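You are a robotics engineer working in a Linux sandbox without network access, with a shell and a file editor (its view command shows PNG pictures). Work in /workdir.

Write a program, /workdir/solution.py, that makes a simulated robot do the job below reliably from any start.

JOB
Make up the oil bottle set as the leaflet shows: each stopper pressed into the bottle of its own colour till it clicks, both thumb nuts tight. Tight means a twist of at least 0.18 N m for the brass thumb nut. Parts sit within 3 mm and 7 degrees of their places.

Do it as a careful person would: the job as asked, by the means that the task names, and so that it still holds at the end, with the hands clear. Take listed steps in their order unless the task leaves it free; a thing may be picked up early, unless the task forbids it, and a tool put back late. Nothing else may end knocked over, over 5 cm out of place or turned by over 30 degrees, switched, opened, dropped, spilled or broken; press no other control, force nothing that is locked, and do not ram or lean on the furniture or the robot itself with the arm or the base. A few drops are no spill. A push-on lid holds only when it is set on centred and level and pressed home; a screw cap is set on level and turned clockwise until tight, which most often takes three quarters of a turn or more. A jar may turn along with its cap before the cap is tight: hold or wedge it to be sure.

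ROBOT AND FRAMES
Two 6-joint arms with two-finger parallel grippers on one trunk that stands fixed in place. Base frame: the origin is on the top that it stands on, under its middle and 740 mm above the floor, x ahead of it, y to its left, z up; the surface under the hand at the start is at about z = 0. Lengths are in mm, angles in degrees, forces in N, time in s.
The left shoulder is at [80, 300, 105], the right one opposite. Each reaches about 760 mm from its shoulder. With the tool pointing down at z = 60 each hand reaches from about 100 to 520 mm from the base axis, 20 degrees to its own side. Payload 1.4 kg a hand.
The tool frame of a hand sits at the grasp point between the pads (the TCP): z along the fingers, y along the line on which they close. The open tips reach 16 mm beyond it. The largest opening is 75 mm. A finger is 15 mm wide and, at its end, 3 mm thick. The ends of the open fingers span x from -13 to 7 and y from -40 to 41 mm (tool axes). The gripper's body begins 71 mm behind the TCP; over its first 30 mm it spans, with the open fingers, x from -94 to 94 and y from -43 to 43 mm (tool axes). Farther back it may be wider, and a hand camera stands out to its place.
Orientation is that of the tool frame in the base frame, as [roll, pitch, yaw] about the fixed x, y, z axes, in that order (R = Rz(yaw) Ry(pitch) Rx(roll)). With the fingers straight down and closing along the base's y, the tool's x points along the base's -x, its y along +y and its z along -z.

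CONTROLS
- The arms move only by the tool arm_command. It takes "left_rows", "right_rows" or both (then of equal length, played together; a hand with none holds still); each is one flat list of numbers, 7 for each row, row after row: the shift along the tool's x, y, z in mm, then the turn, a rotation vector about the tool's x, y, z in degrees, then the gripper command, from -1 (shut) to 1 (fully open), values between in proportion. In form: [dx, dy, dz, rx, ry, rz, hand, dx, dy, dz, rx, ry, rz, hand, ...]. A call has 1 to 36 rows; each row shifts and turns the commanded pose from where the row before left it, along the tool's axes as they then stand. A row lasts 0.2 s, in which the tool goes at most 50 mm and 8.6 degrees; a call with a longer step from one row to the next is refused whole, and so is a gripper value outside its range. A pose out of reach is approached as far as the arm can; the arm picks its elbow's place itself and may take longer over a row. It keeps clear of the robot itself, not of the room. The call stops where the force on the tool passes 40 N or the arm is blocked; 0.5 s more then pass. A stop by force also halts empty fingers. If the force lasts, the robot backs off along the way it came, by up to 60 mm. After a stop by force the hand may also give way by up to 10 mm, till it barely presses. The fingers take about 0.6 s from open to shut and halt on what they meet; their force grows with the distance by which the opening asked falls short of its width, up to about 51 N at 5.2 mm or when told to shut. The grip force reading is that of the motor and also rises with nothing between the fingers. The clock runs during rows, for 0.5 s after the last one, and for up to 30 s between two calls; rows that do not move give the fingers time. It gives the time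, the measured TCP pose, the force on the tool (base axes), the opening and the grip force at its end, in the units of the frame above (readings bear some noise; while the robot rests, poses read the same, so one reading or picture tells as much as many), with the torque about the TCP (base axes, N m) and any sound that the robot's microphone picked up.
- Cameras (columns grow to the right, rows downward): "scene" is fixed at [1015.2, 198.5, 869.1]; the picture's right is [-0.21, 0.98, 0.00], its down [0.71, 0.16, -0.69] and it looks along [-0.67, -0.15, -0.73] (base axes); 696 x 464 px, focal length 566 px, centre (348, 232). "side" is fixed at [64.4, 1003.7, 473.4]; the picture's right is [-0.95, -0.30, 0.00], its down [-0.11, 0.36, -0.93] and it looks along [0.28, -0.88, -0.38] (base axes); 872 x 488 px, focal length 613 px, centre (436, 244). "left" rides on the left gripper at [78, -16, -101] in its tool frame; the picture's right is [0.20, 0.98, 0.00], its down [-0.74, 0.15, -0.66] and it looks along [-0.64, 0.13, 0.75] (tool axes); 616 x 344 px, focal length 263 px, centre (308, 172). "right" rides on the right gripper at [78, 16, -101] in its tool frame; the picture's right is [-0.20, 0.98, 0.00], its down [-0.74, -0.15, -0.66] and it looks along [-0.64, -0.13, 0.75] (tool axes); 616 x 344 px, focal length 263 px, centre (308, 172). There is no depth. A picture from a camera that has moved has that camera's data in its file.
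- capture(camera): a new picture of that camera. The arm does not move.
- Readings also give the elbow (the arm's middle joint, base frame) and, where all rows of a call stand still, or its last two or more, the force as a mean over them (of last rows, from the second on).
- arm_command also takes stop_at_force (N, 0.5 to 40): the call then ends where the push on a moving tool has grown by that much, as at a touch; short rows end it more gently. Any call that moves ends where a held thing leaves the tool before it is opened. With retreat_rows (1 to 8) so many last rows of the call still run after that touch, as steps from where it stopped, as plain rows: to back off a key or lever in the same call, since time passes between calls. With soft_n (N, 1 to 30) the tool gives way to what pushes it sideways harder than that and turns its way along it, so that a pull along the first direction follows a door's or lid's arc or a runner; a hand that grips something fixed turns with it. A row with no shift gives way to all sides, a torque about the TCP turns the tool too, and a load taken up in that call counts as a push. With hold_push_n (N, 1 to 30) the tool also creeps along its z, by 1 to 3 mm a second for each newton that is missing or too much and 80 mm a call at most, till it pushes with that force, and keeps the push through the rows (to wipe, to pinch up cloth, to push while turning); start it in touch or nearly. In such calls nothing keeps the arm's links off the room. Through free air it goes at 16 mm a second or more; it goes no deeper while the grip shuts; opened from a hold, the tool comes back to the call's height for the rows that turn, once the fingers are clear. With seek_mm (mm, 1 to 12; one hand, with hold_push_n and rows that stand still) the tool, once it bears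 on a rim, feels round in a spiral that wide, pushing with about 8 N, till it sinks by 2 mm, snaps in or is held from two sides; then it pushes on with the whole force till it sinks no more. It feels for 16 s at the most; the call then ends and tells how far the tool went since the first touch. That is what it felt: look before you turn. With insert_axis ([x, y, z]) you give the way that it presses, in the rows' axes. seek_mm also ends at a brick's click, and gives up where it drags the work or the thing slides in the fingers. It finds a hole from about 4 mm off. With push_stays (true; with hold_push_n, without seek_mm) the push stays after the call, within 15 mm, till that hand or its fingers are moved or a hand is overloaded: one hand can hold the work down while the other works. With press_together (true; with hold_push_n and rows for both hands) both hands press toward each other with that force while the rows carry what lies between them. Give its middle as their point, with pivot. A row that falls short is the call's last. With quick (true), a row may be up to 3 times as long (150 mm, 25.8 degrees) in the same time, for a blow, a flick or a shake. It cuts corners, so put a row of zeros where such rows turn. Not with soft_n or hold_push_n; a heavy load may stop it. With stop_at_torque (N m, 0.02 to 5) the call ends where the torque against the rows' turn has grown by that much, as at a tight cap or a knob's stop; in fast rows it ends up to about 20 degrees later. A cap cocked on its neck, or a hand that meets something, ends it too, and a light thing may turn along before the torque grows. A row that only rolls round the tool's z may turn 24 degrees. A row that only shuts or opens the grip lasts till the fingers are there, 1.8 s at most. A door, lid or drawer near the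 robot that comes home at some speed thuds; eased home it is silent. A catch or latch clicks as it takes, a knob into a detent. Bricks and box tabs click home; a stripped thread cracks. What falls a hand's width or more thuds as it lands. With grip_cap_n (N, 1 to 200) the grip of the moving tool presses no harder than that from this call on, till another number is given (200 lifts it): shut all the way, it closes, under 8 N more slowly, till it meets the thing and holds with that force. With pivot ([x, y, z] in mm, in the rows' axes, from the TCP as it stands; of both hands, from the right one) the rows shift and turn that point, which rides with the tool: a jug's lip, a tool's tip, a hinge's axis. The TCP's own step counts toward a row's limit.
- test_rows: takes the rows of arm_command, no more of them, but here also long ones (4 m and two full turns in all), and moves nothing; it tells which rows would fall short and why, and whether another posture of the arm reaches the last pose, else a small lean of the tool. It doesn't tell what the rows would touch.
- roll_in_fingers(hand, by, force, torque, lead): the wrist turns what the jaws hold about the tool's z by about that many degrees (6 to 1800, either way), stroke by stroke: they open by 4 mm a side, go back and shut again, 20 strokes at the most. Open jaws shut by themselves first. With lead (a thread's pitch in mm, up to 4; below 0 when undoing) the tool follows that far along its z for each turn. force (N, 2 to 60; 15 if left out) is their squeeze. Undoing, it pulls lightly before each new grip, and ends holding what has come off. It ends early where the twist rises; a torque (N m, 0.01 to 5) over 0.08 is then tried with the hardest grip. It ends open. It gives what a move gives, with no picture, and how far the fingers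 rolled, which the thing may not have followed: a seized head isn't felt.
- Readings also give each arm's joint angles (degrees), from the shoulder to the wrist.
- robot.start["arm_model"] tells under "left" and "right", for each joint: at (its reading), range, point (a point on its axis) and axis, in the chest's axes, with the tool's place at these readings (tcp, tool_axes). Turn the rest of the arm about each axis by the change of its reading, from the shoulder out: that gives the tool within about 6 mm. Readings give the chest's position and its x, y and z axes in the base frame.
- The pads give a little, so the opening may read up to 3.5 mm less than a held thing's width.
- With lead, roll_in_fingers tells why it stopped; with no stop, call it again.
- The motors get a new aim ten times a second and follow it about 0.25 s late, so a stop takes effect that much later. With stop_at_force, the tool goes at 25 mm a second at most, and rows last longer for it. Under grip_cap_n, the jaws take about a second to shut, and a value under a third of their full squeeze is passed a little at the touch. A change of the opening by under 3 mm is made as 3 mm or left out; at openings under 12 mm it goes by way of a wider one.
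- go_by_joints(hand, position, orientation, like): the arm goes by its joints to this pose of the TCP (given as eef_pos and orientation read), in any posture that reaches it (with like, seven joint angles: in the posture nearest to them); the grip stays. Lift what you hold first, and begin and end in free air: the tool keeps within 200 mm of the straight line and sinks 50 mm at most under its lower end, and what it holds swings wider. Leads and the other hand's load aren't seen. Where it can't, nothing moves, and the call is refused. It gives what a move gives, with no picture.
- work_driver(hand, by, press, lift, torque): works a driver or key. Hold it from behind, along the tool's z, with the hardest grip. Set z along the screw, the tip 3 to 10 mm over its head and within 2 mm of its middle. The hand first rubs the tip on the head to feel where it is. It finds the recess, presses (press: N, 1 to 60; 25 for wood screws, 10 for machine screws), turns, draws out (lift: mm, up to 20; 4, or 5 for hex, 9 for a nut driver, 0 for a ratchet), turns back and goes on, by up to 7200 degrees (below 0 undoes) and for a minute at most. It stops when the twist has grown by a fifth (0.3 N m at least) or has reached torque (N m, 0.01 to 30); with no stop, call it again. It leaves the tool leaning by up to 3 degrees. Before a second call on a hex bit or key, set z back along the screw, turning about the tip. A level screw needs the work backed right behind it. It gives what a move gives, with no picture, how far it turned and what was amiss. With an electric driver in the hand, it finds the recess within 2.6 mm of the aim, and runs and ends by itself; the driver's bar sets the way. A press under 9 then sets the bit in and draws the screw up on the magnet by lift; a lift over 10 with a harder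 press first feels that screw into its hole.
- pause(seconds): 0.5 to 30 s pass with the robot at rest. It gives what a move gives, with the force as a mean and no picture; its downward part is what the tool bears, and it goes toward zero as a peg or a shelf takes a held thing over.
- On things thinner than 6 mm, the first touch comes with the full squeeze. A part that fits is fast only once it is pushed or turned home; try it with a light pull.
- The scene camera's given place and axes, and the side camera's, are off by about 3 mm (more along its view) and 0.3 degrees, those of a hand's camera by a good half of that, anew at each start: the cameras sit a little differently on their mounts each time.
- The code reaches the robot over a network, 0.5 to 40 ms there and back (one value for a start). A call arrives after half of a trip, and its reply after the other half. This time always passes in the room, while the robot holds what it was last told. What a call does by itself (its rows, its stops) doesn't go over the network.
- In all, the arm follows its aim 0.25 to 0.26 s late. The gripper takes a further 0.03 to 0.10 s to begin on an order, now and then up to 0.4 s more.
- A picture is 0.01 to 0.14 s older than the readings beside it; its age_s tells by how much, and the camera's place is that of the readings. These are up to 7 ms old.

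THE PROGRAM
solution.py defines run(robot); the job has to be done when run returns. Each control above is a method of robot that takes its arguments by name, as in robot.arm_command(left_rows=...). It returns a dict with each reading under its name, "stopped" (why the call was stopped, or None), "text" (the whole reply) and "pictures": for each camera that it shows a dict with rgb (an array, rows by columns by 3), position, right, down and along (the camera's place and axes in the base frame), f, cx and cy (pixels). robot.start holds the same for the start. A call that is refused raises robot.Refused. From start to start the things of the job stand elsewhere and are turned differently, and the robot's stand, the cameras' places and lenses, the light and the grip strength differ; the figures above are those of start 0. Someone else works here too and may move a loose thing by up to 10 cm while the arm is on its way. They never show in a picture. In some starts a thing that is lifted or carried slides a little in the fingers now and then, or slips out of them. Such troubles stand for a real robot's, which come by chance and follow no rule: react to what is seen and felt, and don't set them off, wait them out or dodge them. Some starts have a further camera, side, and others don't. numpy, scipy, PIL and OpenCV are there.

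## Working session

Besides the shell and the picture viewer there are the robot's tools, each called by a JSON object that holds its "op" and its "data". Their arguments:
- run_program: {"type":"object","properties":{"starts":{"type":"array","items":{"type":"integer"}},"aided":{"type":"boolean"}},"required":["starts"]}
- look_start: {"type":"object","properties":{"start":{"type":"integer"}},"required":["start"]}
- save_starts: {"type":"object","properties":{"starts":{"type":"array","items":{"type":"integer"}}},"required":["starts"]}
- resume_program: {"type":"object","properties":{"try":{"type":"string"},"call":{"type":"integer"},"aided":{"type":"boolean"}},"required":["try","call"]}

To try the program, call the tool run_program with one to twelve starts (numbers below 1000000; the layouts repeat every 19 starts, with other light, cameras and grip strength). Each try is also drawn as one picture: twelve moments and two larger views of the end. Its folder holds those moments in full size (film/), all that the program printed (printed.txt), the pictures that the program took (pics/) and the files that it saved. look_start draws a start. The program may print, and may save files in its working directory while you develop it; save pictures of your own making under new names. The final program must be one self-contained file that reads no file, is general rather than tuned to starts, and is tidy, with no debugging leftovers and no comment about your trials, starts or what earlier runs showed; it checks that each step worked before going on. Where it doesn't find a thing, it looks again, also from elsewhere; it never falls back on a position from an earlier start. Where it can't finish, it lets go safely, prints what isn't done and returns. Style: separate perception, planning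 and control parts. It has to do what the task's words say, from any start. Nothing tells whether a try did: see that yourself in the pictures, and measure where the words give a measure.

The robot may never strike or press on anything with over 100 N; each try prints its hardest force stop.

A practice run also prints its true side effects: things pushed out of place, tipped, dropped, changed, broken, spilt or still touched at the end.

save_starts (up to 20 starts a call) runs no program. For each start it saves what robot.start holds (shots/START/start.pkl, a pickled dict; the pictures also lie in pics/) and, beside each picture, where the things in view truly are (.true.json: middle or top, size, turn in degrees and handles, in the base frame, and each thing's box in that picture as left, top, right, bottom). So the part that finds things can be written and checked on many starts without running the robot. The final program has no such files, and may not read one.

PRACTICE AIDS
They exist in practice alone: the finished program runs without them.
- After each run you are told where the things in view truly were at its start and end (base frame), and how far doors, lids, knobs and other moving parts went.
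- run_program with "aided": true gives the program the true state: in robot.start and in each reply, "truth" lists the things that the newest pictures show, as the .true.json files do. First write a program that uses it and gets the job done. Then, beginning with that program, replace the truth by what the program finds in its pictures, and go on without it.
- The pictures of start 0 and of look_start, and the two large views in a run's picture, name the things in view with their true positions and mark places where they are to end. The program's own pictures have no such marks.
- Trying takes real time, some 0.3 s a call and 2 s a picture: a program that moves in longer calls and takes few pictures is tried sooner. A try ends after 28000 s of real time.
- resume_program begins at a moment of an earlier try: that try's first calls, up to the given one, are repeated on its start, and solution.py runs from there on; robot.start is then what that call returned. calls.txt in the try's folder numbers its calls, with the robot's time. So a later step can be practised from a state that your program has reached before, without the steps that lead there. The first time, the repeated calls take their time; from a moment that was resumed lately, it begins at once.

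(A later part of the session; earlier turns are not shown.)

```bash
cd /workdir && cat src/c_arm.py src/d_belief.py
```

```text
# ======================================================================
# The arms' geometry
# ======================================================================
SIDES = {"left": 1, "right": -1}
JOINT_AXES = (2, 1, 1, 1, 0, 2)
JOINT_POINTS = np.array([[60, 0, 0], [80, 0, 105], [80, 0, 369.05], [325, 0, 429],
                         [325, 0, 355], [325, 0, 355]])
TOOL_AT_ZERO = frame(np.diag([-1.0, 1.0, -1.0]), (281, 0, 188.7))
JOINT_LOW = np.array([-148, -88, -62, -178, -88, -118]) * RAD
JOINT_HIGH = np.array([148, 118, 85, -2, 88, 118]) * RAD
STIFFNESS = np.array([80, 80, 80, 10, 10, 10])
LINK_MASSES = ((1, (80, 0, 240), 1.2), (2, (210, 0, 415), 1.0), (3, (335, 0, 400), 0.45),
               (4, (325, 0, 340), 0.4), (5, (320, 0, 270), 0.7))


def link_poses(side, joints):
    """How far each link is moved from its place at zero angles."""
    pose, poses = shift(y=300 * side), []
    for k, (axis, point) in enumerate(zip(JOINT_AXES, JOINT_POINTS)):
        step = turn(axis, joints[..., k])
        step[..., :3, 3] = point - step[..., :3, :3] @ point
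        pose = pose @ step
        poses.append(pose)
    return poses


def tool_pose(side, joints):
    return link_poses(side, joints)[-1] @ TOOL_AT_ZERO


def joints_for(side, pose):
    """The joint angles for a tool pose, whatever their ranges; NaN out of reach."""
    wrist = carry(pose @ inverse(TOOL_AT_ZERO), JOINT_POINTS[5]) - (60, 300 * side, 0)
    swing = np.arctan2(wrist[..., 1], wrist[..., 0])
    rest = (turn(2, -swing) @ pose @ inverse(TOOL_AT_ZERO))[..., :3, :3]
    pitch = np.arctan2(rest[..., 0, 2], rest[..., 2, 2])
    out = np.hypot(wrist[..., 0], wrist[..., 1]) + 74 * np.sin(pitch) - 20
    up = wrist[..., 2] + 74 * np.cos(pitch) - 105
    upper, fore = 264.05, np.hypot(245, 59.95)
    bend = (out ** 2 + up ** 2 - upper ** 2 - fore ** 2) / (2 * upper * fore)
    bend = np.arccos(np.where(np.abs(bend) < 1.02, bend, np.nan).clip(-1, 1))
    lift = np.arctan2(out, up) - np.arctan2(fore * np.sin(bend), upper + fore * np.cos(bend))
    elbow = bend - np.arctan2(245, 59.95)
    return np.stack([swing, lift, elbow, wrapped(pitch - lift - elbow + 1.5) - 1.5,
                     np.arcsin(np.clip(-rest[..., 1, 2], -1, 1)),
                     np.arctan2(rest[..., 1, 0], rest[..., 1, 1])], -1)


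def joint_room(joints):
    """The least distance of a joint from the end of its range, or of the wrist from the first
    joint's axis; far below zero out of reach."""
    room = np.minimum(joints - JOINT_LOW, JOINT_HIGH - joints).min(-1)
    lift, fore, pitch = np.moveaxis(np.cumsum(joints[..., 1:4], -1), -1, 0)
    out = 20 + 264 * np.sin(lift) + 245 * np.cos(fore) + 60 * np.sin(fore) - 74 * np.sin(pitch)
    return np.nan_to_num(np.minimum(room, (out - 45) / 300), nan=-9)


def joint_effects(side, joints):
    """The tool's step, in its own axes, for a turn of each joint."""
    links = link_poses(side, joints)
    back = inverse(links[-1] @ TOOL_AT_ZERO)
    return np.stack([adjoint(back @ link @ shift(*point))[:, axis]
                     for link, axis, point in zip(links, JOINT_AXES, JOINT_POINTS)], 1)


def weight_torques(side, joints):
    """The torque of the arm's own weight at each joint, in N m."""
    links = link_poses(side, joints)
    torques = np.zeros(joints.shape)
    total = moment = 0
    for k, place, mass in LINK_MASSES[::-1]:
        total, moment = total + mass, moment + mass * carry(links[k], place)
        lever = moment - total * carry(links[k], JOINT_POINTS[k])
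        axis = links[k][..., :3, JOINT_AXES[k]]
        torques[..., k] = 0.00981 * (axis[..., 1] * lever[..., 0] - axis[..., 0] * lever[..., 1])
    return torques


def giving_way(side, joints, force):
    """How far the soft joints give way to a force (N) on the tool."""
    links = link_poses(side, joints)
    tip = carry(links[-1], TOOL_AT_ZERO[:3, 3])
    return np.stack([dot(link[..., :3, axis], np.cross(tip - carry(link, point), force) / 1000)
                     for link, axis, point in zip(links, JOINT_AXES, JOINT_POINTS)], -1) / STIFFNESS


def finger_corners(opening, side):
    """The corners of one finger in the tool's axes."""
    return np.array([(x, side * (opening / 2 + y), z) for x, inner, outer, z in (
        (7, 0, 2.5, 12), (-5, 0, 2.5, 12), (7, 1, 6, -16), (-30, 1, 6, -16),
        (7, 3, 23, -54), (-62, 3, 23, -54), (7, 3, 23, -72), (-62, 3, 23, -72))
        for y in (inner, outer)])


def gripper_solids(opening):
    """What of the gripper blocks its own camera's view."""
    reach = max(opening / 2 + 23, 44)
    return [Solid(finger_corners(opening, -1)), Solid(finger_corners(opening, 1)),
            Solid(corners((-90, -reach, -90), (7, reach, -66)))]


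def chain_of_balls(start, end, count, radius):
    return np.c_[np.linspace(start, end, count), np.full(count, radius)]


LINK_BALLS = (
    (1, chain_of_balls((80, 0, 140), (80, 0, 369), 7, 48)),
    (2, np.vstack([chain_of_balls((100, 0, 400), (140, 0, 429), 2, 50),
                   chain_of_balls((180, 0, 429), (325, 0, 429), 5, 45)])),
    (3, np.array([(375, 0, 400, 40), (375, 0, 355, 42), (395, 0, 355, 42)])),
    (4, np.array([(325, 0, 355, 42)])))
LINK_COUNT = sum(len(balls) for _, balls in LINK_BALLS)


def foot_balls(side):
    return chain_of_balls((60, 300 * side, 25), (60, 300 * side, 105), 3, 42)


@functools.lru_cache(64)
def hand_balls(side, opening):
    """Balls (middle, radius) that cover a hand, in the tool's axes, with a little to spare."""
    balls = [chain_of_balls((-44, 0, -105), (-44, 0, -140), 3, 33), [(-82, 0, -95, 19)],
             chain_of_balls((-8, -4 * side, -132), (68, -15 * side, -116), 14, 5.5),
             [(82, -17 * side, -105, 26)]]
    balls += [chain_of_balls((-81, y, -76), (-3, y, -76), 5, 15) for y in (-32, -11, 11, 32)]
    for z, back, half, count in ((13.5, -4, 1.6, 4), (7, -8, 2.2, 4), (0, -13, 2.8, 5),
                                 (-8, -19, 3.4, 5), (-17, -25, 4.5, 5), (-28, -33, 7, 4),
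                                 (-41, -42, 10, 4), (-57, -85, 13, 6)):
        y = opening / 2 + half - 0.04 * z
        balls += [chain_of_balls((8 - half, s * y, z), (back, s * y, z), count, half) for s in (-1, 1)]
    return np.vstack(balls)


def arm_balls(side, joints, held):
    """The middles and radii of the balls over an arm's links and of those that its tool holds."""
    links = link_poses(side, joints)
    parts = [(links[k], balls) for k, balls in LINK_BALLS] + [(links[5] @ TOOL_AT_ZERO, held)]
    return (np.concatenate([carry(pose, balls[:, :3]) for pose, balls in parts], -2),
            np.concatenate([balls[:, 3] for _, balls in parts]))


def room_to_itself(side, joints, opening):
    """How far a hand stays from where the robot holds it off the arms' bases and its upper arm."""
    links, balls = link_poses(side, joints), hand_balls(side, opening)
    balls = balls[(balls[:, 3] > 6) | (balls[:, 2] > 10)]
    hand, radii = links[5] @ TOOL_AT_ZERO, balls[:, 3] - 12 * (balls[:, 0] > 80)
    bases = np.abs(np.abs(carry(hand, balls[:, :3]) - (60, 0, 0)) - (0, 300, 0)) - (36, 104, 60)
    upper = np.abs(carry(inverse(links[1]) @ hand, balls[:, :3]) - (80, 0, 235)) - (0, 0, 135)
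    return np.minimum(*[(np.linalg.norm(np.maximum(out, 0), axis=-1) - radii).min(-1) - margin
                        for out, margin in ((bases, 5), (upper, 49))])
# ======================================================================
# Perception: what is known about the arms, the cameras and the things
# ======================================================================
class Belief:
    """One Kalman filter over the errors of all poses."""

    def __init__(self):
        self.covariance = np.zeros((0, 0))
        self.nodes = []

    def enrol(self, node, covariance):
        start = len(self.covariance)
        self.covariance = block_diag(self.covariance, covariance)
        self.nodes.append(node)
        return slice(start, len(self.covariance))

    def between(self, first, second):
        """The second node's pose in the first's axes (None: the room's), and its derivative."""
        pose, change = second.locate()
        if first is None:
            return pose, change
        base, base_change = first.locate()
        pose = inverse(base) @ pose
        return pose, change - adjoint(inverse(pose)) @ base_change

    def expect(self, first, second):
        """The second node's pose in the first's axes, and its covariance."""
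        pose, change = self.between(first, second)
        return pose, change @ self.covariance @ change.T

    def observe(self, first, second, pose, information, pull=np.zeros(6)):
        """Takes in a measured pose of the second node in the first's axes.  A step x from
        that pose costs x information x / 2 - pull x."""
        total = np.zeros(len(self.covariance))
        for _ in range(3):
            now, change = self.between(first, second)
            shared = self.covariance @ change.T
            gain = shared @ np.linalg.inv(np.eye(6) + information @ change @ shared)
            step = gain @ (pull - information @ (step_between(pose, now) - change @ total)) - total
            total += step
            for node in self.nodes:
                node.correct(step[node.slot])
            if np.abs(change @ step)[:3].max() < 0.3 * RAD:
                break
        self.covariance -= gain @ information @ shared.T
        self.covariance = (self.covariance + self.covariance.T) / 2

    def snapshot(self):
        return self.covariance.copy(), [dict(vars(node)) for node in self.nodes]

    def restore(self, snapshot):
        self.covariance = snapshot[0].copy()
        for node, state in zip(self.nodes, snapshot[1]):
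            vars(node).update(state)

    def loosen(self, node, covariance):
        self.covariance[node.slot, node.slot] += covariance

    def reset(self, node, parent, pose, covariance):
        node.parent, node.pose = parent, pose
        self.covariance[node.slot] = self.covariance[:, node.slot] = 0
        self.loosen(node, covariance)

    def recast(self, node, change):
        """Moves a node's own axes by a pose."""
        node.pose, back = node.pose @ change, adjoint(inverse(change))
        self.covariance[node.slot] = back @ self.covariance[node.slot]
        self.covariance[:, node.slot] = self.covariance[:, node.slot] @ back.T
        node.freedom = back @ node.freedom @ back.T

    def hand_over(self, node, parent):
        """From now on the node rides on this parent."""
        node.pose, change = self.between(parent, node)
        node.parent = parent
        self.covariance[node.slot] = change @ self.covariance
        self.covariance[:, node.slot] = self.covariance @ change.T


class Node:
    """A pose in the filter.  It rides on its parent, or stands in the room."""

    def __init__(self, belief, parent, pose, covariance):
        self.belief, self.parent, self.pose = belief, parent, pose
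        self.slot = belief.enrol(self, covariance)

    def locate(self):
        """The pose in the room, and its derivative by the filter's state."""
        if self.parent is None:
            pose, change = self.pose, np.zeros((6, len(self.belief.covariance)))
        else:
            pose, change = self.parent.locate()
            pose, change = pose @ self.pose, adjoint(inverse(self.pose)) @ change
        change[:, self.slot] += np.eye(6)
        return pose, change

    def where(self):
        return self.pose if self.parent is None else self.parent.where() @ self.pose

    def correct(self, step):
        if step.any():
            self.pose = nudged(self.pose, step)


class Arm:
    """An arm's readings, and by how much its tool truly lies off them.

    The errors are, six of each: the joints' zeros, their sag under weight, the base's pose, the
    joints' slack (which changes as they move) and the tool's slack.  The readings are about right
    for the tool's place in the middle of its reach, so the base's shift offsets the zeros there."""

    MIDDLE = np.array([0, 20, -8, -12, 0, 0]) * RAD
    ZERO = np.array([1.5, 1.0, 0.7, 3.0, 2.5, 2.5]) * RAD
    SAG = np.array([0, 0.06, 0.11, 0.26, 0.7, 0]) * RAD
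    BASE = np.array([0, -0.8 * RAD, 0, 0, 0, 2.5])
    SLACK = np.r_[np.array([0.1, 0.1, 0.1, 0.15, 0.2, 0.25]) * RAD, [0.05 * RAD] * 3, [0.7] * 3]

    def __init__(self, belief, name, readings):
        self.belief, self.name, self.side = belief, name, SIDES[name]
        self.errors, offsets = np.r_[np.zeros(6), self.SAG, self.BASE, np.zeros(12)], np.eye(30)
        offsets[15:18, :6] = -(tool_pose(self.side, self.MIDDLE)[:3, :3]
                               @ joint_effects(self.side, self.MIDDLE)[3:])
        self.prior = offsets @ block_diag(np.diag(np.r_[self.ZERO, 0.6 * self.SAG] ** 2),
                                          spread(0.35, 3), np.diag(self.SLACK ** 2)) @ offsets.T
        self.slot = belief.enrol(self, self.prior)
        self.joints = self.memo = None
        self.read(readings)

    def read(self, readings):
        """Takes in new readings; the slack is the less known the farther the joints went."""
        value = {key[len(self.name) + 1:]: item for key, item in readings.items()
                 if key.startswith(self.name + "_")}
        joints = (np.array(value["joint angles"])[[0, 1, 3, 4, 5, 6]] - (0, 0, 90, 90, 90, 0)) * RAD
        joints *= (-self.side, 1, 1, 1, self.side, self.side)
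        if self.joints is not None:
            way = np.linalg.norm(joints - self.joints) / RAD
            self.unsettle(way / 40 + min(way, 2) / 25)
        self.joints, self.memo = joints, None
        self.reading = frame(Rotation.from_euler("xyz", value["orientation"], degrees=True)
                             .as_matrix(), value["eef_pos"])
        self.opening, self.force = value["opening"], np.array(value["force"])
        self.torque = np.array(value["wrist_torque"])

    def unsettle(self, amount):
        kept = np.exp(-amount)
        slack = slice(self.slot.start + 18, self.slot.stop)
        self.errors[18:] *= kept
        self.belief.covariance[slack] *= kept
        self.belief.covariance[:, slack] *= kept
        self.belief.covariance[slack, slack] += np.diag(self.SLACK ** 2) * (1 - kept ** 2)
        self.memo = None

    def strain(self, millimetres):
        """Allows for the links' giving way to a push by about so much."""
        tool = slice(self.slot.start + 24, self.slot.stop)
        self.belief.covariance[tool, tool] += level_spread(
            self.where(), millimetres / 6, np.array([0.5, 0.5, 1]) * millimetres)

    def bent(self, joints):
        """The true angles at these readings."""
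        zero, sag, _, slack, _ = self.errors.reshape(5, 6)
        return joints + zero + sag * weight_torques(self.side, joints) + slack

    def base(self):
        return nudged(shift(300), self.errors[12:18]) @ shift(-300)

    def tool_at(self, joints):
        return nudged(self.base() @ tool_pose(self.side, self.bent(joints)), self.errors[24:])

    def joints_to(self, pose):
        """The readings at which the tool truly has this pose."""
        pose = inverse(self.base()) @ pose @ inverse(nudged(np.eye(4), self.errors[24:]))
        true = joints = joints_for(self.side, pose)
        for _ in range(2):
            known = np.nan_to_num(joints)
            joints = true + known - self.bent(known)
        return joints

    def where(self):
        if self.memo is None:
            self.memo = (self.tool_at(self.joints) @ inverse(tool_pose(self.side, self.joints))
                         @ self.reading)
        return self.memo

    def locate(self):
        pose = self.where()
        effects = joint_effects(self.side, self.bent(self.joints))
        change = np.zeros((6, len(self.belief.covariance)))
        change[:, self.slot] = np.hstack([
            effects, effects * weight_torques(self.side, self.joints),
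            adjoint(inverse(pose) @ shift(300)), effects, np.eye(6)])
        return pose, change

    def correct(self, step):
        self.errors, self.memo = self.errors + step, None
```

```bash
cd /workdir && cat src/f_world.py
```

```text
# ======================================================================
# Perception: finding and following the things
# ======================================================================
TABLE_LOW, TABLE_HIGH = np.array([-80, -760]), np.array([640, 760])
GROUND = np.mgrid[-60:661:20, -680:681:20, 8:9].reshape(3, -1).T
PADS = (0, 0, 6)
MAST = chain_of_balls((0, 0, 20), (0, 0, 700), 22, 32) + np.outer(np.arange(22) < 3, (0, 0, 0, 24))


class Thing(Node):
    """A thing on the table.  Its freedom is the covariance of the way that it can be nudged,
    its leeway how many times that a seat or the fingers allow.  Its fumbles are the arms that
    failed at it, each with the pose of its tool."""

    def __init__(self, belief, name):
        super().__init__(belief, None, np.eye(4), np.zeros((6, 6)))
        self.name, self.kind = name, KINDS[name]
        self.found = self.met = self.fell = False
        self.credit, self.leeway = 0.0, 0
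        self.freedom, self.fumbles, self.bumps = np.zeros((6, 6)), [], 0

    def middle(self):
        return carry(self.where(), self.kind.middle)

    def carriers(self):
        """The things that it rests on or in, from the lowest up."""
        return self.parent.carriers() + [self.parent] if isinstance(self.parent, Thing) else []

    def points(self):
        """Some points all over it, in the room."""
        return carry(self.where(), (3 * self.kind.bounds + self.kind.middle) / 4)

    def telling(self, covariance):
        """A covariance without the spin that doesn't show on a round thing."""
        shows = np.array([1, 1, self.kind.turns < 24, 1, 1, 1])
        return covariance * np.outer(shows, shows)

    def theories(self, nudges):
        """What may have become of it: by how many mm it was nudged, how it turned in its own axes
        (or None), and the covariance of that turn."""
        theories = [(nudge, None, 0) for nudge in nudges]
        if self.kind.turns == 4 and self.where()[2, 2] > 0.7 and not self.carriers() and nudges[-1]:
            theories += [(nudges[-1] / 2, turn(2, angle * RAD), spread((0, 0, 7), 0))
                         for angle in (15, -15, 30, -30, 45)]
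        if self.kind.turns == 24 and isinstance(self.parent, Arm) and nudges[-1]:
            pads = inverse(self.pose) @ shift(*PADS)
            theories += [(0.7, pads @ turn(1, angle * RAD) @ inverse(pads),
                          about(PADS, spread((0, 5, 0), (0.7, 0, 0.7)), self.pose))
                         for angle in (12, -12, 24, -24)]
        return theories

    def put(self, parent, pose, covariance, freedom, leeway=10):
        self.belief.reset(self, parent, pose, self.telling(covariance))
        self.found = self.met = True
        self.credit, self.freedom, self.leeway, self.bumps = 1.0, self.telling(freedom), leeway, 0


def level_spread(pose, degrees, millimetres):
    """A covariance in a pose's axes, from standard deviations along those of the room."""
    back = adjoint(frame(pose[:3, :3].T))
    return back @ spread(np.array(degrees), np.array(millimetres)) @ back.T


def sliding(pose, degrees=1.0, millimetres=1.0):
    return level_spread(pose, (0, 0, degrees), (millimetres, millimetres, 0))


def about(point, covariance, pose):
    """A covariance of steps about a point in the tool's axes, in the axes of a held thing."""
    change = adjoint(inverse(pose) @ shift(*point))
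    return change @ covariance @ change.T


def on_ground(kind, places, near=None):
    """Which places lie where a kind of thing may stand, or else near a place (x, y, radius)."""
    if near:
        return np.linalg.norm(places[..., :2] - near[:2], axis=-1) < near[2]
    far = TABLE_HIGH + (230 if kind is KINDS["leaflet"] else 0, 0)
    return ((places[..., :2] > TABLE_LOW) & (places[..., :2] < far)).all(-1)


class World:
    """The robot's picture of its table."""

    def __init__(self, robot):
        self.robot, self.belief = robot, Belief()
        self.arms = {name: Arm(self.belief, name, robot.start) for name in SIDES}
        self.cameras = {name: Camera(self.belief, data, self.arms.get(name))
                        for name, data in robot.start["pictures"].items()}
        names = ["caddy", "rack", "rest", "block", "leaflet", "pale divider", "dark divider", "handle",
                 *[colour + " bottle" for colour in COLOURS], *["collar"] * 4, *["nut"] * 2,
                 *[colour + " stopper" for colour in COLOURS]]
        self.things = [Thing(self.belief, name) for name in names]
        self.pictures_taken, self.pictures, self.blanks = 0, [], []
        self.coverage = np.zeros(len(GROUND))

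    def __getitem__(self, name):
        return self.named(name)[0]

    def named(self, name):
        return [thing for thing in self.things if thing.name == name]

    def known(self):
        return [thing for thing in self.things
                if thing.found and all(carrier.found for carrier in thing.carriers())]

    def riders(self, thing):
        return [other for other in self.things if other.found and thing in other.carriers()]

    def partner(self, arm):
        return next(other for other in self.arms.values() if other is not arm)

    def read(self, readings):
        for arm in self.arms.values():
            arm.read(readings)

    def fence(self):
        """The corners of the ground that the arms stay over: a little more than the things take
        up, as a wall may stand beside them."""
        places = np.array([(580, -300), (0, 0)] + [thing.middle()[:2] for thing in self.known()
                                                   if thing.name != "leaflet"])
        low, high = places.min(0), places.max(0)
        return ((-220, min(low[1] - 130, (low[1] + high[1]) / 2 - 590)),
                (high[0] + 70, max(high[1], 600) + 150))

    def robot_balls(self, arm, joints=None):
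        middles, radii = arm_balls(arm.side, arm.bent(arm.joints if joints is None else joints),
                                   hand_balls(arm.side, round(arm.opening)))
        return np.c_[middles, radii]

    def photograph(self, name):
        camera = self.cameras[name]
        picture = camera.develop(self.robot.capture(camera=name)["pictures"][name])
        balls = np.vstack([MAST] + [self.robot_balls(arm)[:LINK_COUNT - 4 if arm is camera.parent else None]
                                    for arm in self.arms.values()])
        picture.balls = np.c_[carry(inverse(camera.where()), balls[:, :3]), 0.85 * balls[:, 3]]
        self.pictures_taken += 1
        return picture

    def faces(self, name, thing, reach=np.inf):
        """Whether a thing lies within a camera's picture, and no farther off than so much."""
        camera = self.cameras[name]
        points = carry(inverse(camera.where()), thing.points())
        return Lens(camera.data, []).shows(points).any() and np.linalg.norm(points.mean(0)) < reach

    def scenery(self, picture, but=()):
        """The kinds of the known things and their poses in a picture's axes."""
        back = inverse(picture.camera.where())
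        return [(thing.kind, back @ thing.where()) for thing in self.known() if thing not in but]

    def register(self, picture):
        """Brings a poorly known camera pose near the truth by all known things at once."""
        pose, covariance = self.belief.expect(None, picture.camera)
        if np.trace(covariance[:3, :3]) < (0.9 * RAD) ** 2:
            return
        seen = self.scenery(picture)
        whole = Contour(picture, KINDS["nut"].shape, shift(z=-100))
        for thing, (kind, place) in zip(self.known(), seen):
            others = [other for other in seen if other[1] is not place]
            whole.absorb(Contour(picture, kind.shape, place, others, int(kind.size / 2)), place)
        if len(whole) > 80:
            found, score = search(whole, np.eye(4), covariance, 3000)
            fit = Fit(whole, found, np.eye(4), covariance, (5, 4, 3))
            if score > 0.35:
                step = step_between(fit.pose, np.eye(4))
                rough = fit.information / 30
                self.belief.observe(None, picture.camera, nudged(pose, step), rough)

    def contour(self, picture, thing, pose):
        """What a picture should show of a thing at a pose in the camera's axes."""
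        riders, change = self.riders(thing), pose @ inverse(thing.where())
        others = [(rider.kind, change @ rider.where()) for rider in riders]
        return Contour(picture, thing.kind.shape, pose, others + self.scenery(picture, [thing, *riders]))

    def view_of(self, picture, thing):
        """A thing's contour where it is expected, or None if the picture shows too little of it."""
        contour = self.contour(picture, thing, self.belief.between(picture.camera, thing)[0])
        if len(contour) < 20:
            return None
        close = np.linalg.norm(carry(contour.pose, contour.points), axis=1).min() < 170
        return contour if contour.share > 0.12 or close and thing.name == "caddy" else None

    def measure(self, contour, thing, nudge):
        """Fits a thing to a picture and takes that in.  Gives the fit, or None if it is poor."""
        picture = contour.picture
        pose, covariance = self.belief.expect(picture.camera, thing)
        if not contour.suits(pose):
            contour = self.contour(picture, thing, pose)
        if len(contour) >= 20:
            start = search(contour, pose, covariance, 1200 + int(60 * nudge))[0]
            if not contour.suits(start):
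                contour = self.contour(picture, thing, start)
        if len(contour) < 20:
            return None
        fit = Fit(contour, start, pose, covariance)
        if fit.merit() < 0.5 or fit.length < 9 + nudge or fit.painted() < 0.15:
            return None
        self.belief.observe(picture.camera, thing, *fit.measurement())
        return fit

    def follow(self, pictures, thing, nudges=(0, 3)):
        """Fits a known thing to pictures of one moment, if need be allowing that it was nudged by
        some mm.  For each picture it gives the fit, False where the thing doesn't show as it
        should, or None without a good view."""
        views = [view for view in (self.view_of(picture, thing) for picture in pictures) if view]
        verdicts = dict.fromkeys(pictures)
        if not views:
            return verdicts
        share, weights = max(view.share for view in views), np.sqrt([view.length() for view in views])
        weights /= weights.sum()
        leeway = np.inf if thing.parent is None else thing.leeway
        if thing.parent and all(view.picture.is_far_from(thing) for view in views):
            leeway = 0
        nudges = sorted({min(nudge, leeway, np.inf if share > 0.12 else 2) for nudge in nudges})
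        inertia = 0.12 * weights.max() ** 2 * bool(thing.parent or share < 0.3)
        faith = 0.3 if thing.bumps > 1 else 1
        best = before = self.belief.snapshot()
        merit, found = 0.5, [None] * len(views)
        for nudge, change, looseness in thing.theories(nudges):
            cost = faith * (0.06 * np.log1p(nudge) + 0.05 * (change is not None) + inertia * bool(nudge))
            if merit + cost > 0.9 or merit > 0.9 - faith * (0.12 + inertia):
                continue
            if change is not None:
                self.belief.recast(thing, change)
            self.belief.loosen(thing, thing.freedom * (nudge ** 2 + 0.003) + looseness)
            fits = [self.measure(view, thing, nudge) for view in views]
            worth = weights @ [fit.merit() if fit else 0.35 for fit in fits] - cost
            if any(fits) and (worth > merit or not cost):
                best, merit, found = self.belief.snapshot(), max(worth, merit), fits
            self.belief.restore(before)
        self.belief.restore(best)
        for view, fit in zip(views, found):
            verdicts[view.picture] = fit or (False if view.share > 0.45 else None)
        return verdicts

    def steady(self, picture, but, count):
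        """Steadies a camera's pose by some large things that stand in its picture."""
        self.register(picture)
        back, sizes = inverse(picture.camera.where()), {}
        for thing in self.known():
            points = carry(back @ thing.where(), (thing.kind.bounds + thing.kind.middle) / 2)
            if thing not in but and thing.parent is None and thing.name != "leaflet":
                sizes[thing] = picture.shows(points).mean() * thing.kind.size / np.linalg.norm(points[0])
        marks = [thing for thing in sorted(sizes, key=sizes.get, reverse=True) if sizes[thing] > 0.1]
        fits = [self.follow([picture], thing, (0,))[picture] for thing in marks[:count]]
        if False in fits and not any(fits):
            self.reorient(picture, marks[:3], 2)

    def reorient(self, picture, things, needed):
        """Fits things that don't show as they should, allowing that a hand's camera lies farther
        off than was thought.  Gives the first one's fit, or False if too few of them fit well."""
        arm, before = picture.camera.parent, self.belief.snapshot()
        if arm and len(things) >= needed:
            self.belief.loosen(arm, 0.15 * arm.prior)
            self.register(picture)
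            fits = [self.follow([picture], thing, (0,))[picture] for thing in things]
            say("reorient", arm.name, [(thing.name, fit and round(fit.matched, 2)) for thing, fit in zip(things, fits)])
            if sum(bool(fit) and fit.matched > 0.72 for fit in fits) >= needed:
                return fits[0]
            self.belief.restore(before)
        return False

    def look(self, names, *focus, extras=2, nudges=(0, 3)):
        """Takes pictures with these cameras and follows some things in them.  Gives for each thing
        its best fit, False if it is missing, or None if no camera has a good view of it."""
        self.pictures, verdicts = [self.photograph(name) for name in names], {}
        for picture in self.pictures:
            self.steady(picture, focus, extras)
        for thing in focus:
            base = verdicts.get((thing.carriers() or [None])[0], dict.fromkeys(self.pictures, True))
            verdicts[thing] = self.follow(
                [picture for picture, fit in base.items()
                 if fit or fit is None and not picture.is_far_from(thing)], thing, nudges)
            for picture, fit in verdicts[thing].items():
                if fit is False and thing.parent is None and any(verdicts[thing].values()):
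                    verdicts[thing][picture] = self.reorient(picture, [thing], 1)
        self.verdicts = verdicts
        return [max(fits.values(), key=lambda fit: fit.matched if fit else -(fit is None), default=None)
                for fits in verdicts.values()]

    def guesses(self, picture, kind, shape, rest, near):
        """Poses, in the room, at which a kind of thing roughly matches a picture; best first."""
        camera, (mark, paint) = picture.camera.where(), kind.mark
        blur = 2 if kind.size < 100 else 4
        pixels = np.argwhere(picture.blurred(paint, blur)[::blur + 1, ::blur + 1].T > 0.2) * (blur + 1)
        rays = picture.rays(pixels) @ camera[:3, :3].T
        mark = carry(rest, mark)
        places = camera[:3, 3] + rays * (mark[2] - camera[2, 3]) / np.minimum(rays[:, 2:], -1e-3)
        keep = on_ground(kind, places, near)
        back, others = inverse(camera), self.scenery(picture)
        keep[keep] = picture.shows(carry(back, places[keep]))
        keep[keep] = unhidden(carry(back, places[keep]), others)
        places, tiles = places[keep], pixels[keep] // (24 * blur) @ (1, 100)
        yaws = np.arange(0, kind.period(rest), 30 if blur == 2 else 12) * RAD
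        if kind is KINDS["leaflet"]:
            yaws = np.arange(-126, -50, 6) * RAD
        found = []
        for tile in np.unique(tiles):
            best = (0.15, None)
            for yaw in yaws:
                poses = moved(turn(2, yaw) @ moved(rest, -mark), places[tiles == tile])
                contour = Contour(picture, shape, back @ poses[len(poses) // 2], most=50)
                if contour.share > 0.3:
                    scores = contour.scores(back @ poses, blur) * contour.share ** 0.3
                    best = max(best, (scores.max(), poses[scores.argmax()]), key=lambda item: item[0])
            if best[1] is not None:
                found.append(best)
        return [pose for _, pose in sorted(found, key=lambda item: -item[0])]

    def find(self, picture, name, near=None):
        """Looks over a picture, or near a place (x, y, radius), for the missing things of a name."""
        missing, kind = [thing for thing in self.named(name) if not thing.found], KINDS[name]
        if not missing:
            return
        camera, doubt = self.belief.expect(None, picture.camera)
        shape, fits = kind.shape if missing[0].met else kind.loaded, []
        riders = [(rider.kind, inverse(missing[0].where()) @ rider.where())
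                  for rider in self.riders(missing[0])]
        upset = any(thing.fell or thing.met and not near for thing in missing)
        for rest, odds in zip(kind.rests if upset else kind.rests[:1], (1, 0.92)):
            for guess in self.guesses(picture, kind, shape, rest, near)[:len(missing) + 3]:
                pose = inverse(camera) @ guess
                back = adjoint(inverse(pose))
                wide = sliding(guess, 10 if kind.size < 100 else 5, 6) + back @ doubt @ back.T
                start = search(Contour(picture, shape, pose), pose, wide)[0]
                others = self.scenery(picture) + [(rider, start @ place) for rider, place in riders]
                contour = Contour(picture, shape, start, others)
                if len(contour) > 20 and contour.share > (0.2 if riders else 0.35):
                    fit = Fit(contour, start, pose, wide)
                    score = contour.scores(fit.pose[None], 1)[0]
                    if fit.matched > 0.6 and fit.painted() > 0.35 and score > 0.5 and fit.length > 10:
                        fits.append((odds * score * contour.share ** 0.3, guess, fit))
        for _, guess, fit in sorted(fits, key=lambda item: -item[0]):
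            place = camera @ fit.pose
            refuted = fit.pose[2, 3] > 400 and any(
                blank == name and np.linalg.norm(place[:2, 3] - at[:2]) < 18 for blank, at in self.blanks)
            if (missing and not refuted and self.is_vacant(kind, place)
                    and (near or on_ground(kind, place[:3, 3]))):
                missing.sort(key=lambda thing: np.linalg.norm(thing.middle() - place[:3, 3]))
                self.admit(missing.pop(0), guess, picture, fit)

    def is_vacant(self, kind, pose):
        points = carry(pose, np.vstack([kind.middles, (kind.bounds + kind.middle) / 2]))
        return all(thing.kind.distance(carry(inverse(thing.where()), points)).min() > -1
                   for thing in self.known()) and np.hypot(*pose[:2, 3]) > 60

    def admit(self, thing, guess, picture, fit):
        """Takes a thing that was found, and what it carries, into the filter."""
        tipped, before, met = guess[2, 2] < 0.99, thing.where(), thing.met
        doubt = level_spread(guess, 0.5 if tipped else 0.05, 0.3 if tipped else 0.05)
        thing.put(None, guess, sliding(guess, 30, 50) + doubt, sliding(guess, 50 / thing.kind.size))
        self.belief.observe(picture.camera, thing, *fit.measurement())
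        if met and thing.kind.turns == 2 and dot(before[:3, 0], thing.pose[:3, 0]) < 0:
            self.belief.recast(thing, turn(2, np.pi))
        for name, at in () if met else thing.kind.carries:
            self[name].put(thing, shift(*at), spread((1.5, 0.1, 0.4), (0.8, 0.6, 0.2)),
                           spread((1, 0.1, 0.3), (1, 0.5, 0.1)))

    def lose(self, thing):
        """Notes that a thing isn't where it was taken to be; it stays an obstacle on the table."""
        thing.found, thing.fell = False, thing.fell or thing.parent is not None
        self.belief.hand_over(thing, None)
        if thing.fell:
            thing.pose = moved(thing.pose, -UP * carry(thing.pose, thing.kind.bounds)[:, 2].min())
        self.coverage *= ramp(np.linalg.norm(GROUND - thing.middle(), axis=1), 120, 400)

    def note_grasp(self, arm, thing, hold):
        """Notes that the fingers centre a thing and turn it square to them as they shut."""
        before, thing.fell = self.belief.between(arm, thing)[0], False
        spins = thing.kind.turns > 2 and abs(hold[2, 1]) < 0.5
        if spins:
            hold = turn(2, yaw_of(inverse(before) @ inverse(hold))) @ hold
        step = step_between(np.eye(4), before @ hold) * (0, 1, 0, 1, 0, 1)
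        pose = nudged(np.eye(4), step) @ inverse(hold)
        doubt = about(PADS, spread((0.8, 2, 0.8), (1.2, 0.5, 1.2)), pose)
        freedom = spread((0.2, 1, 0.2), (0.25, 0.1, 0.25))
        for way in arm.where()[2, :3], pose[:3, 2]:
            freedom[3:, 3:] += 0.3 * np.outer(*[way * (1, 0, 1)] * 2)
        thing.put(arm, pose, doubt + spread((0, 0, 3 * spins), 0), about(PADS, freedom, pose))

    def note_touch(self, arm):
        """Allows for what gives way when an arm bears down on something."""
        arm.strain(1.5)

    def note_bump(self, thing, seat):
        """Allows for what may shift when a held thing bears on the rim of a seat."""
        thing.bumps += 1
        self.belief.loosen(thing, thing.freedom * 0.5)
        self.belief.loosen(seat.support, seat.support.freedom * 0.1)

    def note_inside(self, thing, seat):
        """Notes that a held thing is within its play of a seat, sideways."""
        pose = self.belief.between(seat.support, thing)[0]
        pose[:2, 3], thing.bumps = seat.pose[:2, 3], 0
        self.belief.observe(seat.support, thing, pose,
                            level_spread(pose, 0, (1, 1, 0)) / (0.3 + 0.7 * seat.play) ** 2)

    def note_release(self, thing, seat, spin):
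        """Notes that a thing lies in a seat, turned so about its own z."""
        pose = seat.pose @ spin
        loose = sliding(pose, 60 * seat.play / thing.kind.size, seat.play)
        tipping = level_spread(pose, (0.3, 0.3, 0), (0.3, 0.3, 0.6))
        if seat.support is None:
            self.belief.hand_over(thing, None)
            change = step_between(pose, thing.pose)
            turned = np.arctan2(dot(change[:3], pose[2, :3]), 1)
            pose = frame(turn(2, turned)[:3, :3] @ pose[:3, :3], (*thing.pose[:2, 3], pose[2, 3]))
            thing.put(None, pose, loose + tipping * 0.1, sliding(pose, 50 / thing.kind.size))
        elif seat.support.name == "rack":
            thing.put(seat.support, pose, spread(2, 2), spread(0.7, 0.7))
        else:
            thing.put(seat.support, pose, loose + tipping * 0.2, loose, 1)

    def note_turn(self, nut, seat, angle):
        """Notes that a nut was turned down its thread."""
        left = nut.pose[2, 3] - seat.pose[2, 3] + THREAD_LENGTH
        nut.pose = nut.pose @ shift(z=-np.clip(left, 0, THREAD_PITCH * angle / (2 * np.pi)))
        self.belief.loosen(nut, spread(0, (0, 0, 0.3)))

    def judge(self, thing, fit):
        """Keeps count of how often a thing was seen and missed, and gives it up if need be."""
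        if fit is not None:
            thing.credit = min(thing.credit + 1, 3) if fit else thing.credit - 1.2
        if thing.credit < 0:
            self.lose(thing)

    def recheck(self, name, thing, extras=2):
        """Looks at a thing on the table from near, and afresh round it if it doesn't show as it
        should.  Tells whether it is found; None without a good view."""
        fit = self.look([name], thing, extras=extras, nudges=(0, 3, 10))[0]
        if fit is None or fit and fit.matched > 0.75 and not thing.fell:
            return fit and True
        thing.found = False
        self.find(self.pictures[0], thing.name, (*thing.middle()[:2], 25 if fit else 140))
        if not thing.found and not fit:
            self.blanks.append((thing.name, thing.where()[:3, 3]))
            self.lose(thing)
        thing.found |= bool(fit)
        return thing.found

    def inspect(self, name):
        """Takes a picture, checks all known things in it and looks for the missing ones."""
        self.look([name], extras=3)
        picture, fits = self.pictures[0], {}
        for thing in self.known():
            if all(fits.get(carrier) for carrier in thing.carriers()[:1]):
                nudges = (0, 3, 12, 45) if thing.kind.size > 150 else (0, 3)
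                fits[thing] = self.follow([picture], thing, nudges)[picture]
                if thing.parent is None:
                    self.judge(thing, fits[thing])
        for thing in {thing.name: thing for thing in self.things}.values():
            if thing.met or thing.name not in ("pale divider", "dark divider", "handle"):
                self.find(picture, thing.name)
        seen = carry(inverse(picture.camera.where()), GROUND)
        sharpness = np.minimum(picture.focal / np.linalg.norm(seen, axis=1), 1) ** 2
        self.coverage += sharpness * (picture.shows(seen) & unhidden(seen, self.scenery(picture)))
        return picture

    def unseen_place(self):
        """The middle of the part of the table where missing things most likely lie."""
        likely = np.exp(-((np.abs(GROUND[:, :2] - (340, 0)) / (330, 600)) ** 4).sum(1))
        for thing in self.things:
            if thing.met and not thing.found:
                likely += 8 * np.exp(-(np.linalg.norm((GROUND - thing.middle())[:, :2], axis=1) / 90) ** 2)
        for thing in self.known():
            likely *= thing.kind.distance(carry(inverse(thing.where()), GROUND)) > 4
        likely *= np.exp(-4 * self.coverage) * (np.hypot(GROUND[:, 0], GROUND[:, 1]) > 60)
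        nearness = np.exp(-(cdist(GROUND, GROUND) / 90) ** 2)
        weights = likely * nearness[(nearness @ likely).argmax()]
        return GROUND[np.argsort(-weights)[:14]]

    def label_votes(self, picture):
        """Above zero if the picture shows the caddy's label along its -y, below zero if along +y."""
        caddy, votes = self["caddy"], 0.0
        pose = self.belief.between(picture.camera, caddy)[0]
        others = self.scenery(picture, [caddy])
        for side in (-1, 1):
            redness = []
            for xs in ((-15, -9, -3, 3, 9, 15), (-46, -40, -34, 34, 40, 46)):
                points = carry(pose, [(x, 68.5 * side, z) for x in xs for z in (23, 26, 29)])
                facing = dot(unit(points), pose[:3, 1] * side) < -0.2
                points = points[facing & picture.shows(points) & unhidden(points, others)]
                if len(points) > 5:
                    tones = sample(picture.tones(), picture.project(points)[None])[0]
                    redness.append(np.median(tones[:, 1] + 0.5 * tones[:, 2]))
            if len(redness) == 2:
                votes -= side * np.clip((redness[0] - redness[1] - 0.2) / 0.15, -1, 1)
        return votes
```

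```bash
cd /workdir && cat dev/sm.py; python dev/sm.py 037 | cut -c1-260 | head -120
```

```text
"""short summary of runs: sm.py RUN"""
import sys,glob,re
for d in sorted(glob.glob('/workdir/runs/'+sys.argv[1]+'*')):
    out=[];last=''
    for l in open(d+'/say.txt'):
        t=l.split(None,3);m=t[3].strip() if len(t)>3 else ''
        if m.startswith('== fasten'): out.append('F'+m.split()[-3][0].upper()+m.split()[-1].split('.')[0])
        elif m.startswith('=='):
            x=re.match(r'== (.*) (left|right) ([\d.]+) to (\w+)',m);out.append('| '+''.join(w[:3] for w in x[1].split())+x[2][0].upper()+('>' if x[4]=='None' else ''))
        elif m.startswith('gate'):
            x=m.split()
            if float(x[4])>=float(x[1])-4: out.append('b')
        elif m.startswith('pressed') and 'snap' in m: out.append('s'+m.split()[1])
        elif m.startswith('released'): out.append('unseen(%s)'%t[2])
        elif m.startswith('SETBACK'): out.append('{%s%s %s}'%(t[1],t[2],m[8:]))
        elif m.startswith(('heard: t','heard: c','search','stand')) or 'out of reach' in m: out.append('<%s %s>'%(t[1],'cut:'+re.sub(r'.*?row \d+: ','',m)[:40] if 'out of reach' in m else m[:70]))
        if last.startswith('twist') and not m.startswith('twist'): out.append('T'+last.split()[3])
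        last=m
    print(d.split('/')[-1],t[0]+'s',' '.join(out))
037_start32 2595s <#9 search ['leaflet', 'blue bottle', 'collar', 'nut']> <#12 search ['blue bottle', 'collar']> <#15 search ['blue bottle', 'collar']> <#17 search ['blue bottle', 'collar']> <#20 search ['blue bottle', 'collar']> <#22 search ['collar']> | pald
037_start33 2303s <#9 search ['collar']> <#12 search ['collar']> <#14 search ['collar']> | paldivR | dardivR | blabotR | grebotL | blubotR | whibotR | colR | colR | colR | colR | blastoL s19 | grestoL s11 | blustoL s15 | whistoL s15 | hanL | nutL FL125 | nutR 
037_start34 2431s <#9 search ['collar', 'blue stopper', 'white stopper']> <#11 search ['collar']> <#13 search ['collar']> <#16 search ['collar']> <#19 stand [230.0 -100.0 -0.0] 170.0> | cadR> | paldivR | dardivR | blabotR | grebotR | blubotR | whibotR | colR |
037_start35 3223s <#9 stand [210.0 -60.0 0.0] -20.000000000000014> | whistoL> | cadR> | paldivL | dardivL | blabotR | grebotR | blubotR | whibotR {#303p140 the right arm was stopped in row 5 (right hand): the held thing left the tool; the commanded pose is now
037_start36 2524s <#9 search ['white stopper']> <#11 stand [210.0 -100.0 -0.0] 20.0> | grebotR> | cadR> | paldivR | dardivR | blabotR | grebotR | blubotR | whibotR | colR | colR | colR | colR | blastoL s15 | grestoR s15 | blustoR {#582p273 the blue stopper has
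037_start37 2333s <#9 search ['black stopper']> <#11 search ['black stopper']> <#13 search ['black stopper']> <#16 search ['black stopper']> <#19 search ['black stopper']> <#21 search ['black stopper']> <#24 stand [290.0 -40.0 0.0] -20.000000000000014> | cadR>
037_start40 874s <#9 stand [210.0 -0.0 0.0] -50.00000000000001> | cadL> | paldivL {#45p17 test drop pale divider 2.90459488537208} {#52p17 dropped for a test} | paldivL | paldivL | paldivL | dardivL | blabotR {#248p109 test drop black bottle inf} | grebotR {#2
037_start41 731s <#9 search ['green bottle', 'nut', 'green stopper']> <#12 search ['green bottle', 'nut', 'green stopper']> <#15 search ['green bottle', 'nut', 'green stopper']> <#17 search ['green bottle', 'nut', 'green stopper']> <#20 search ['green stopper'
```

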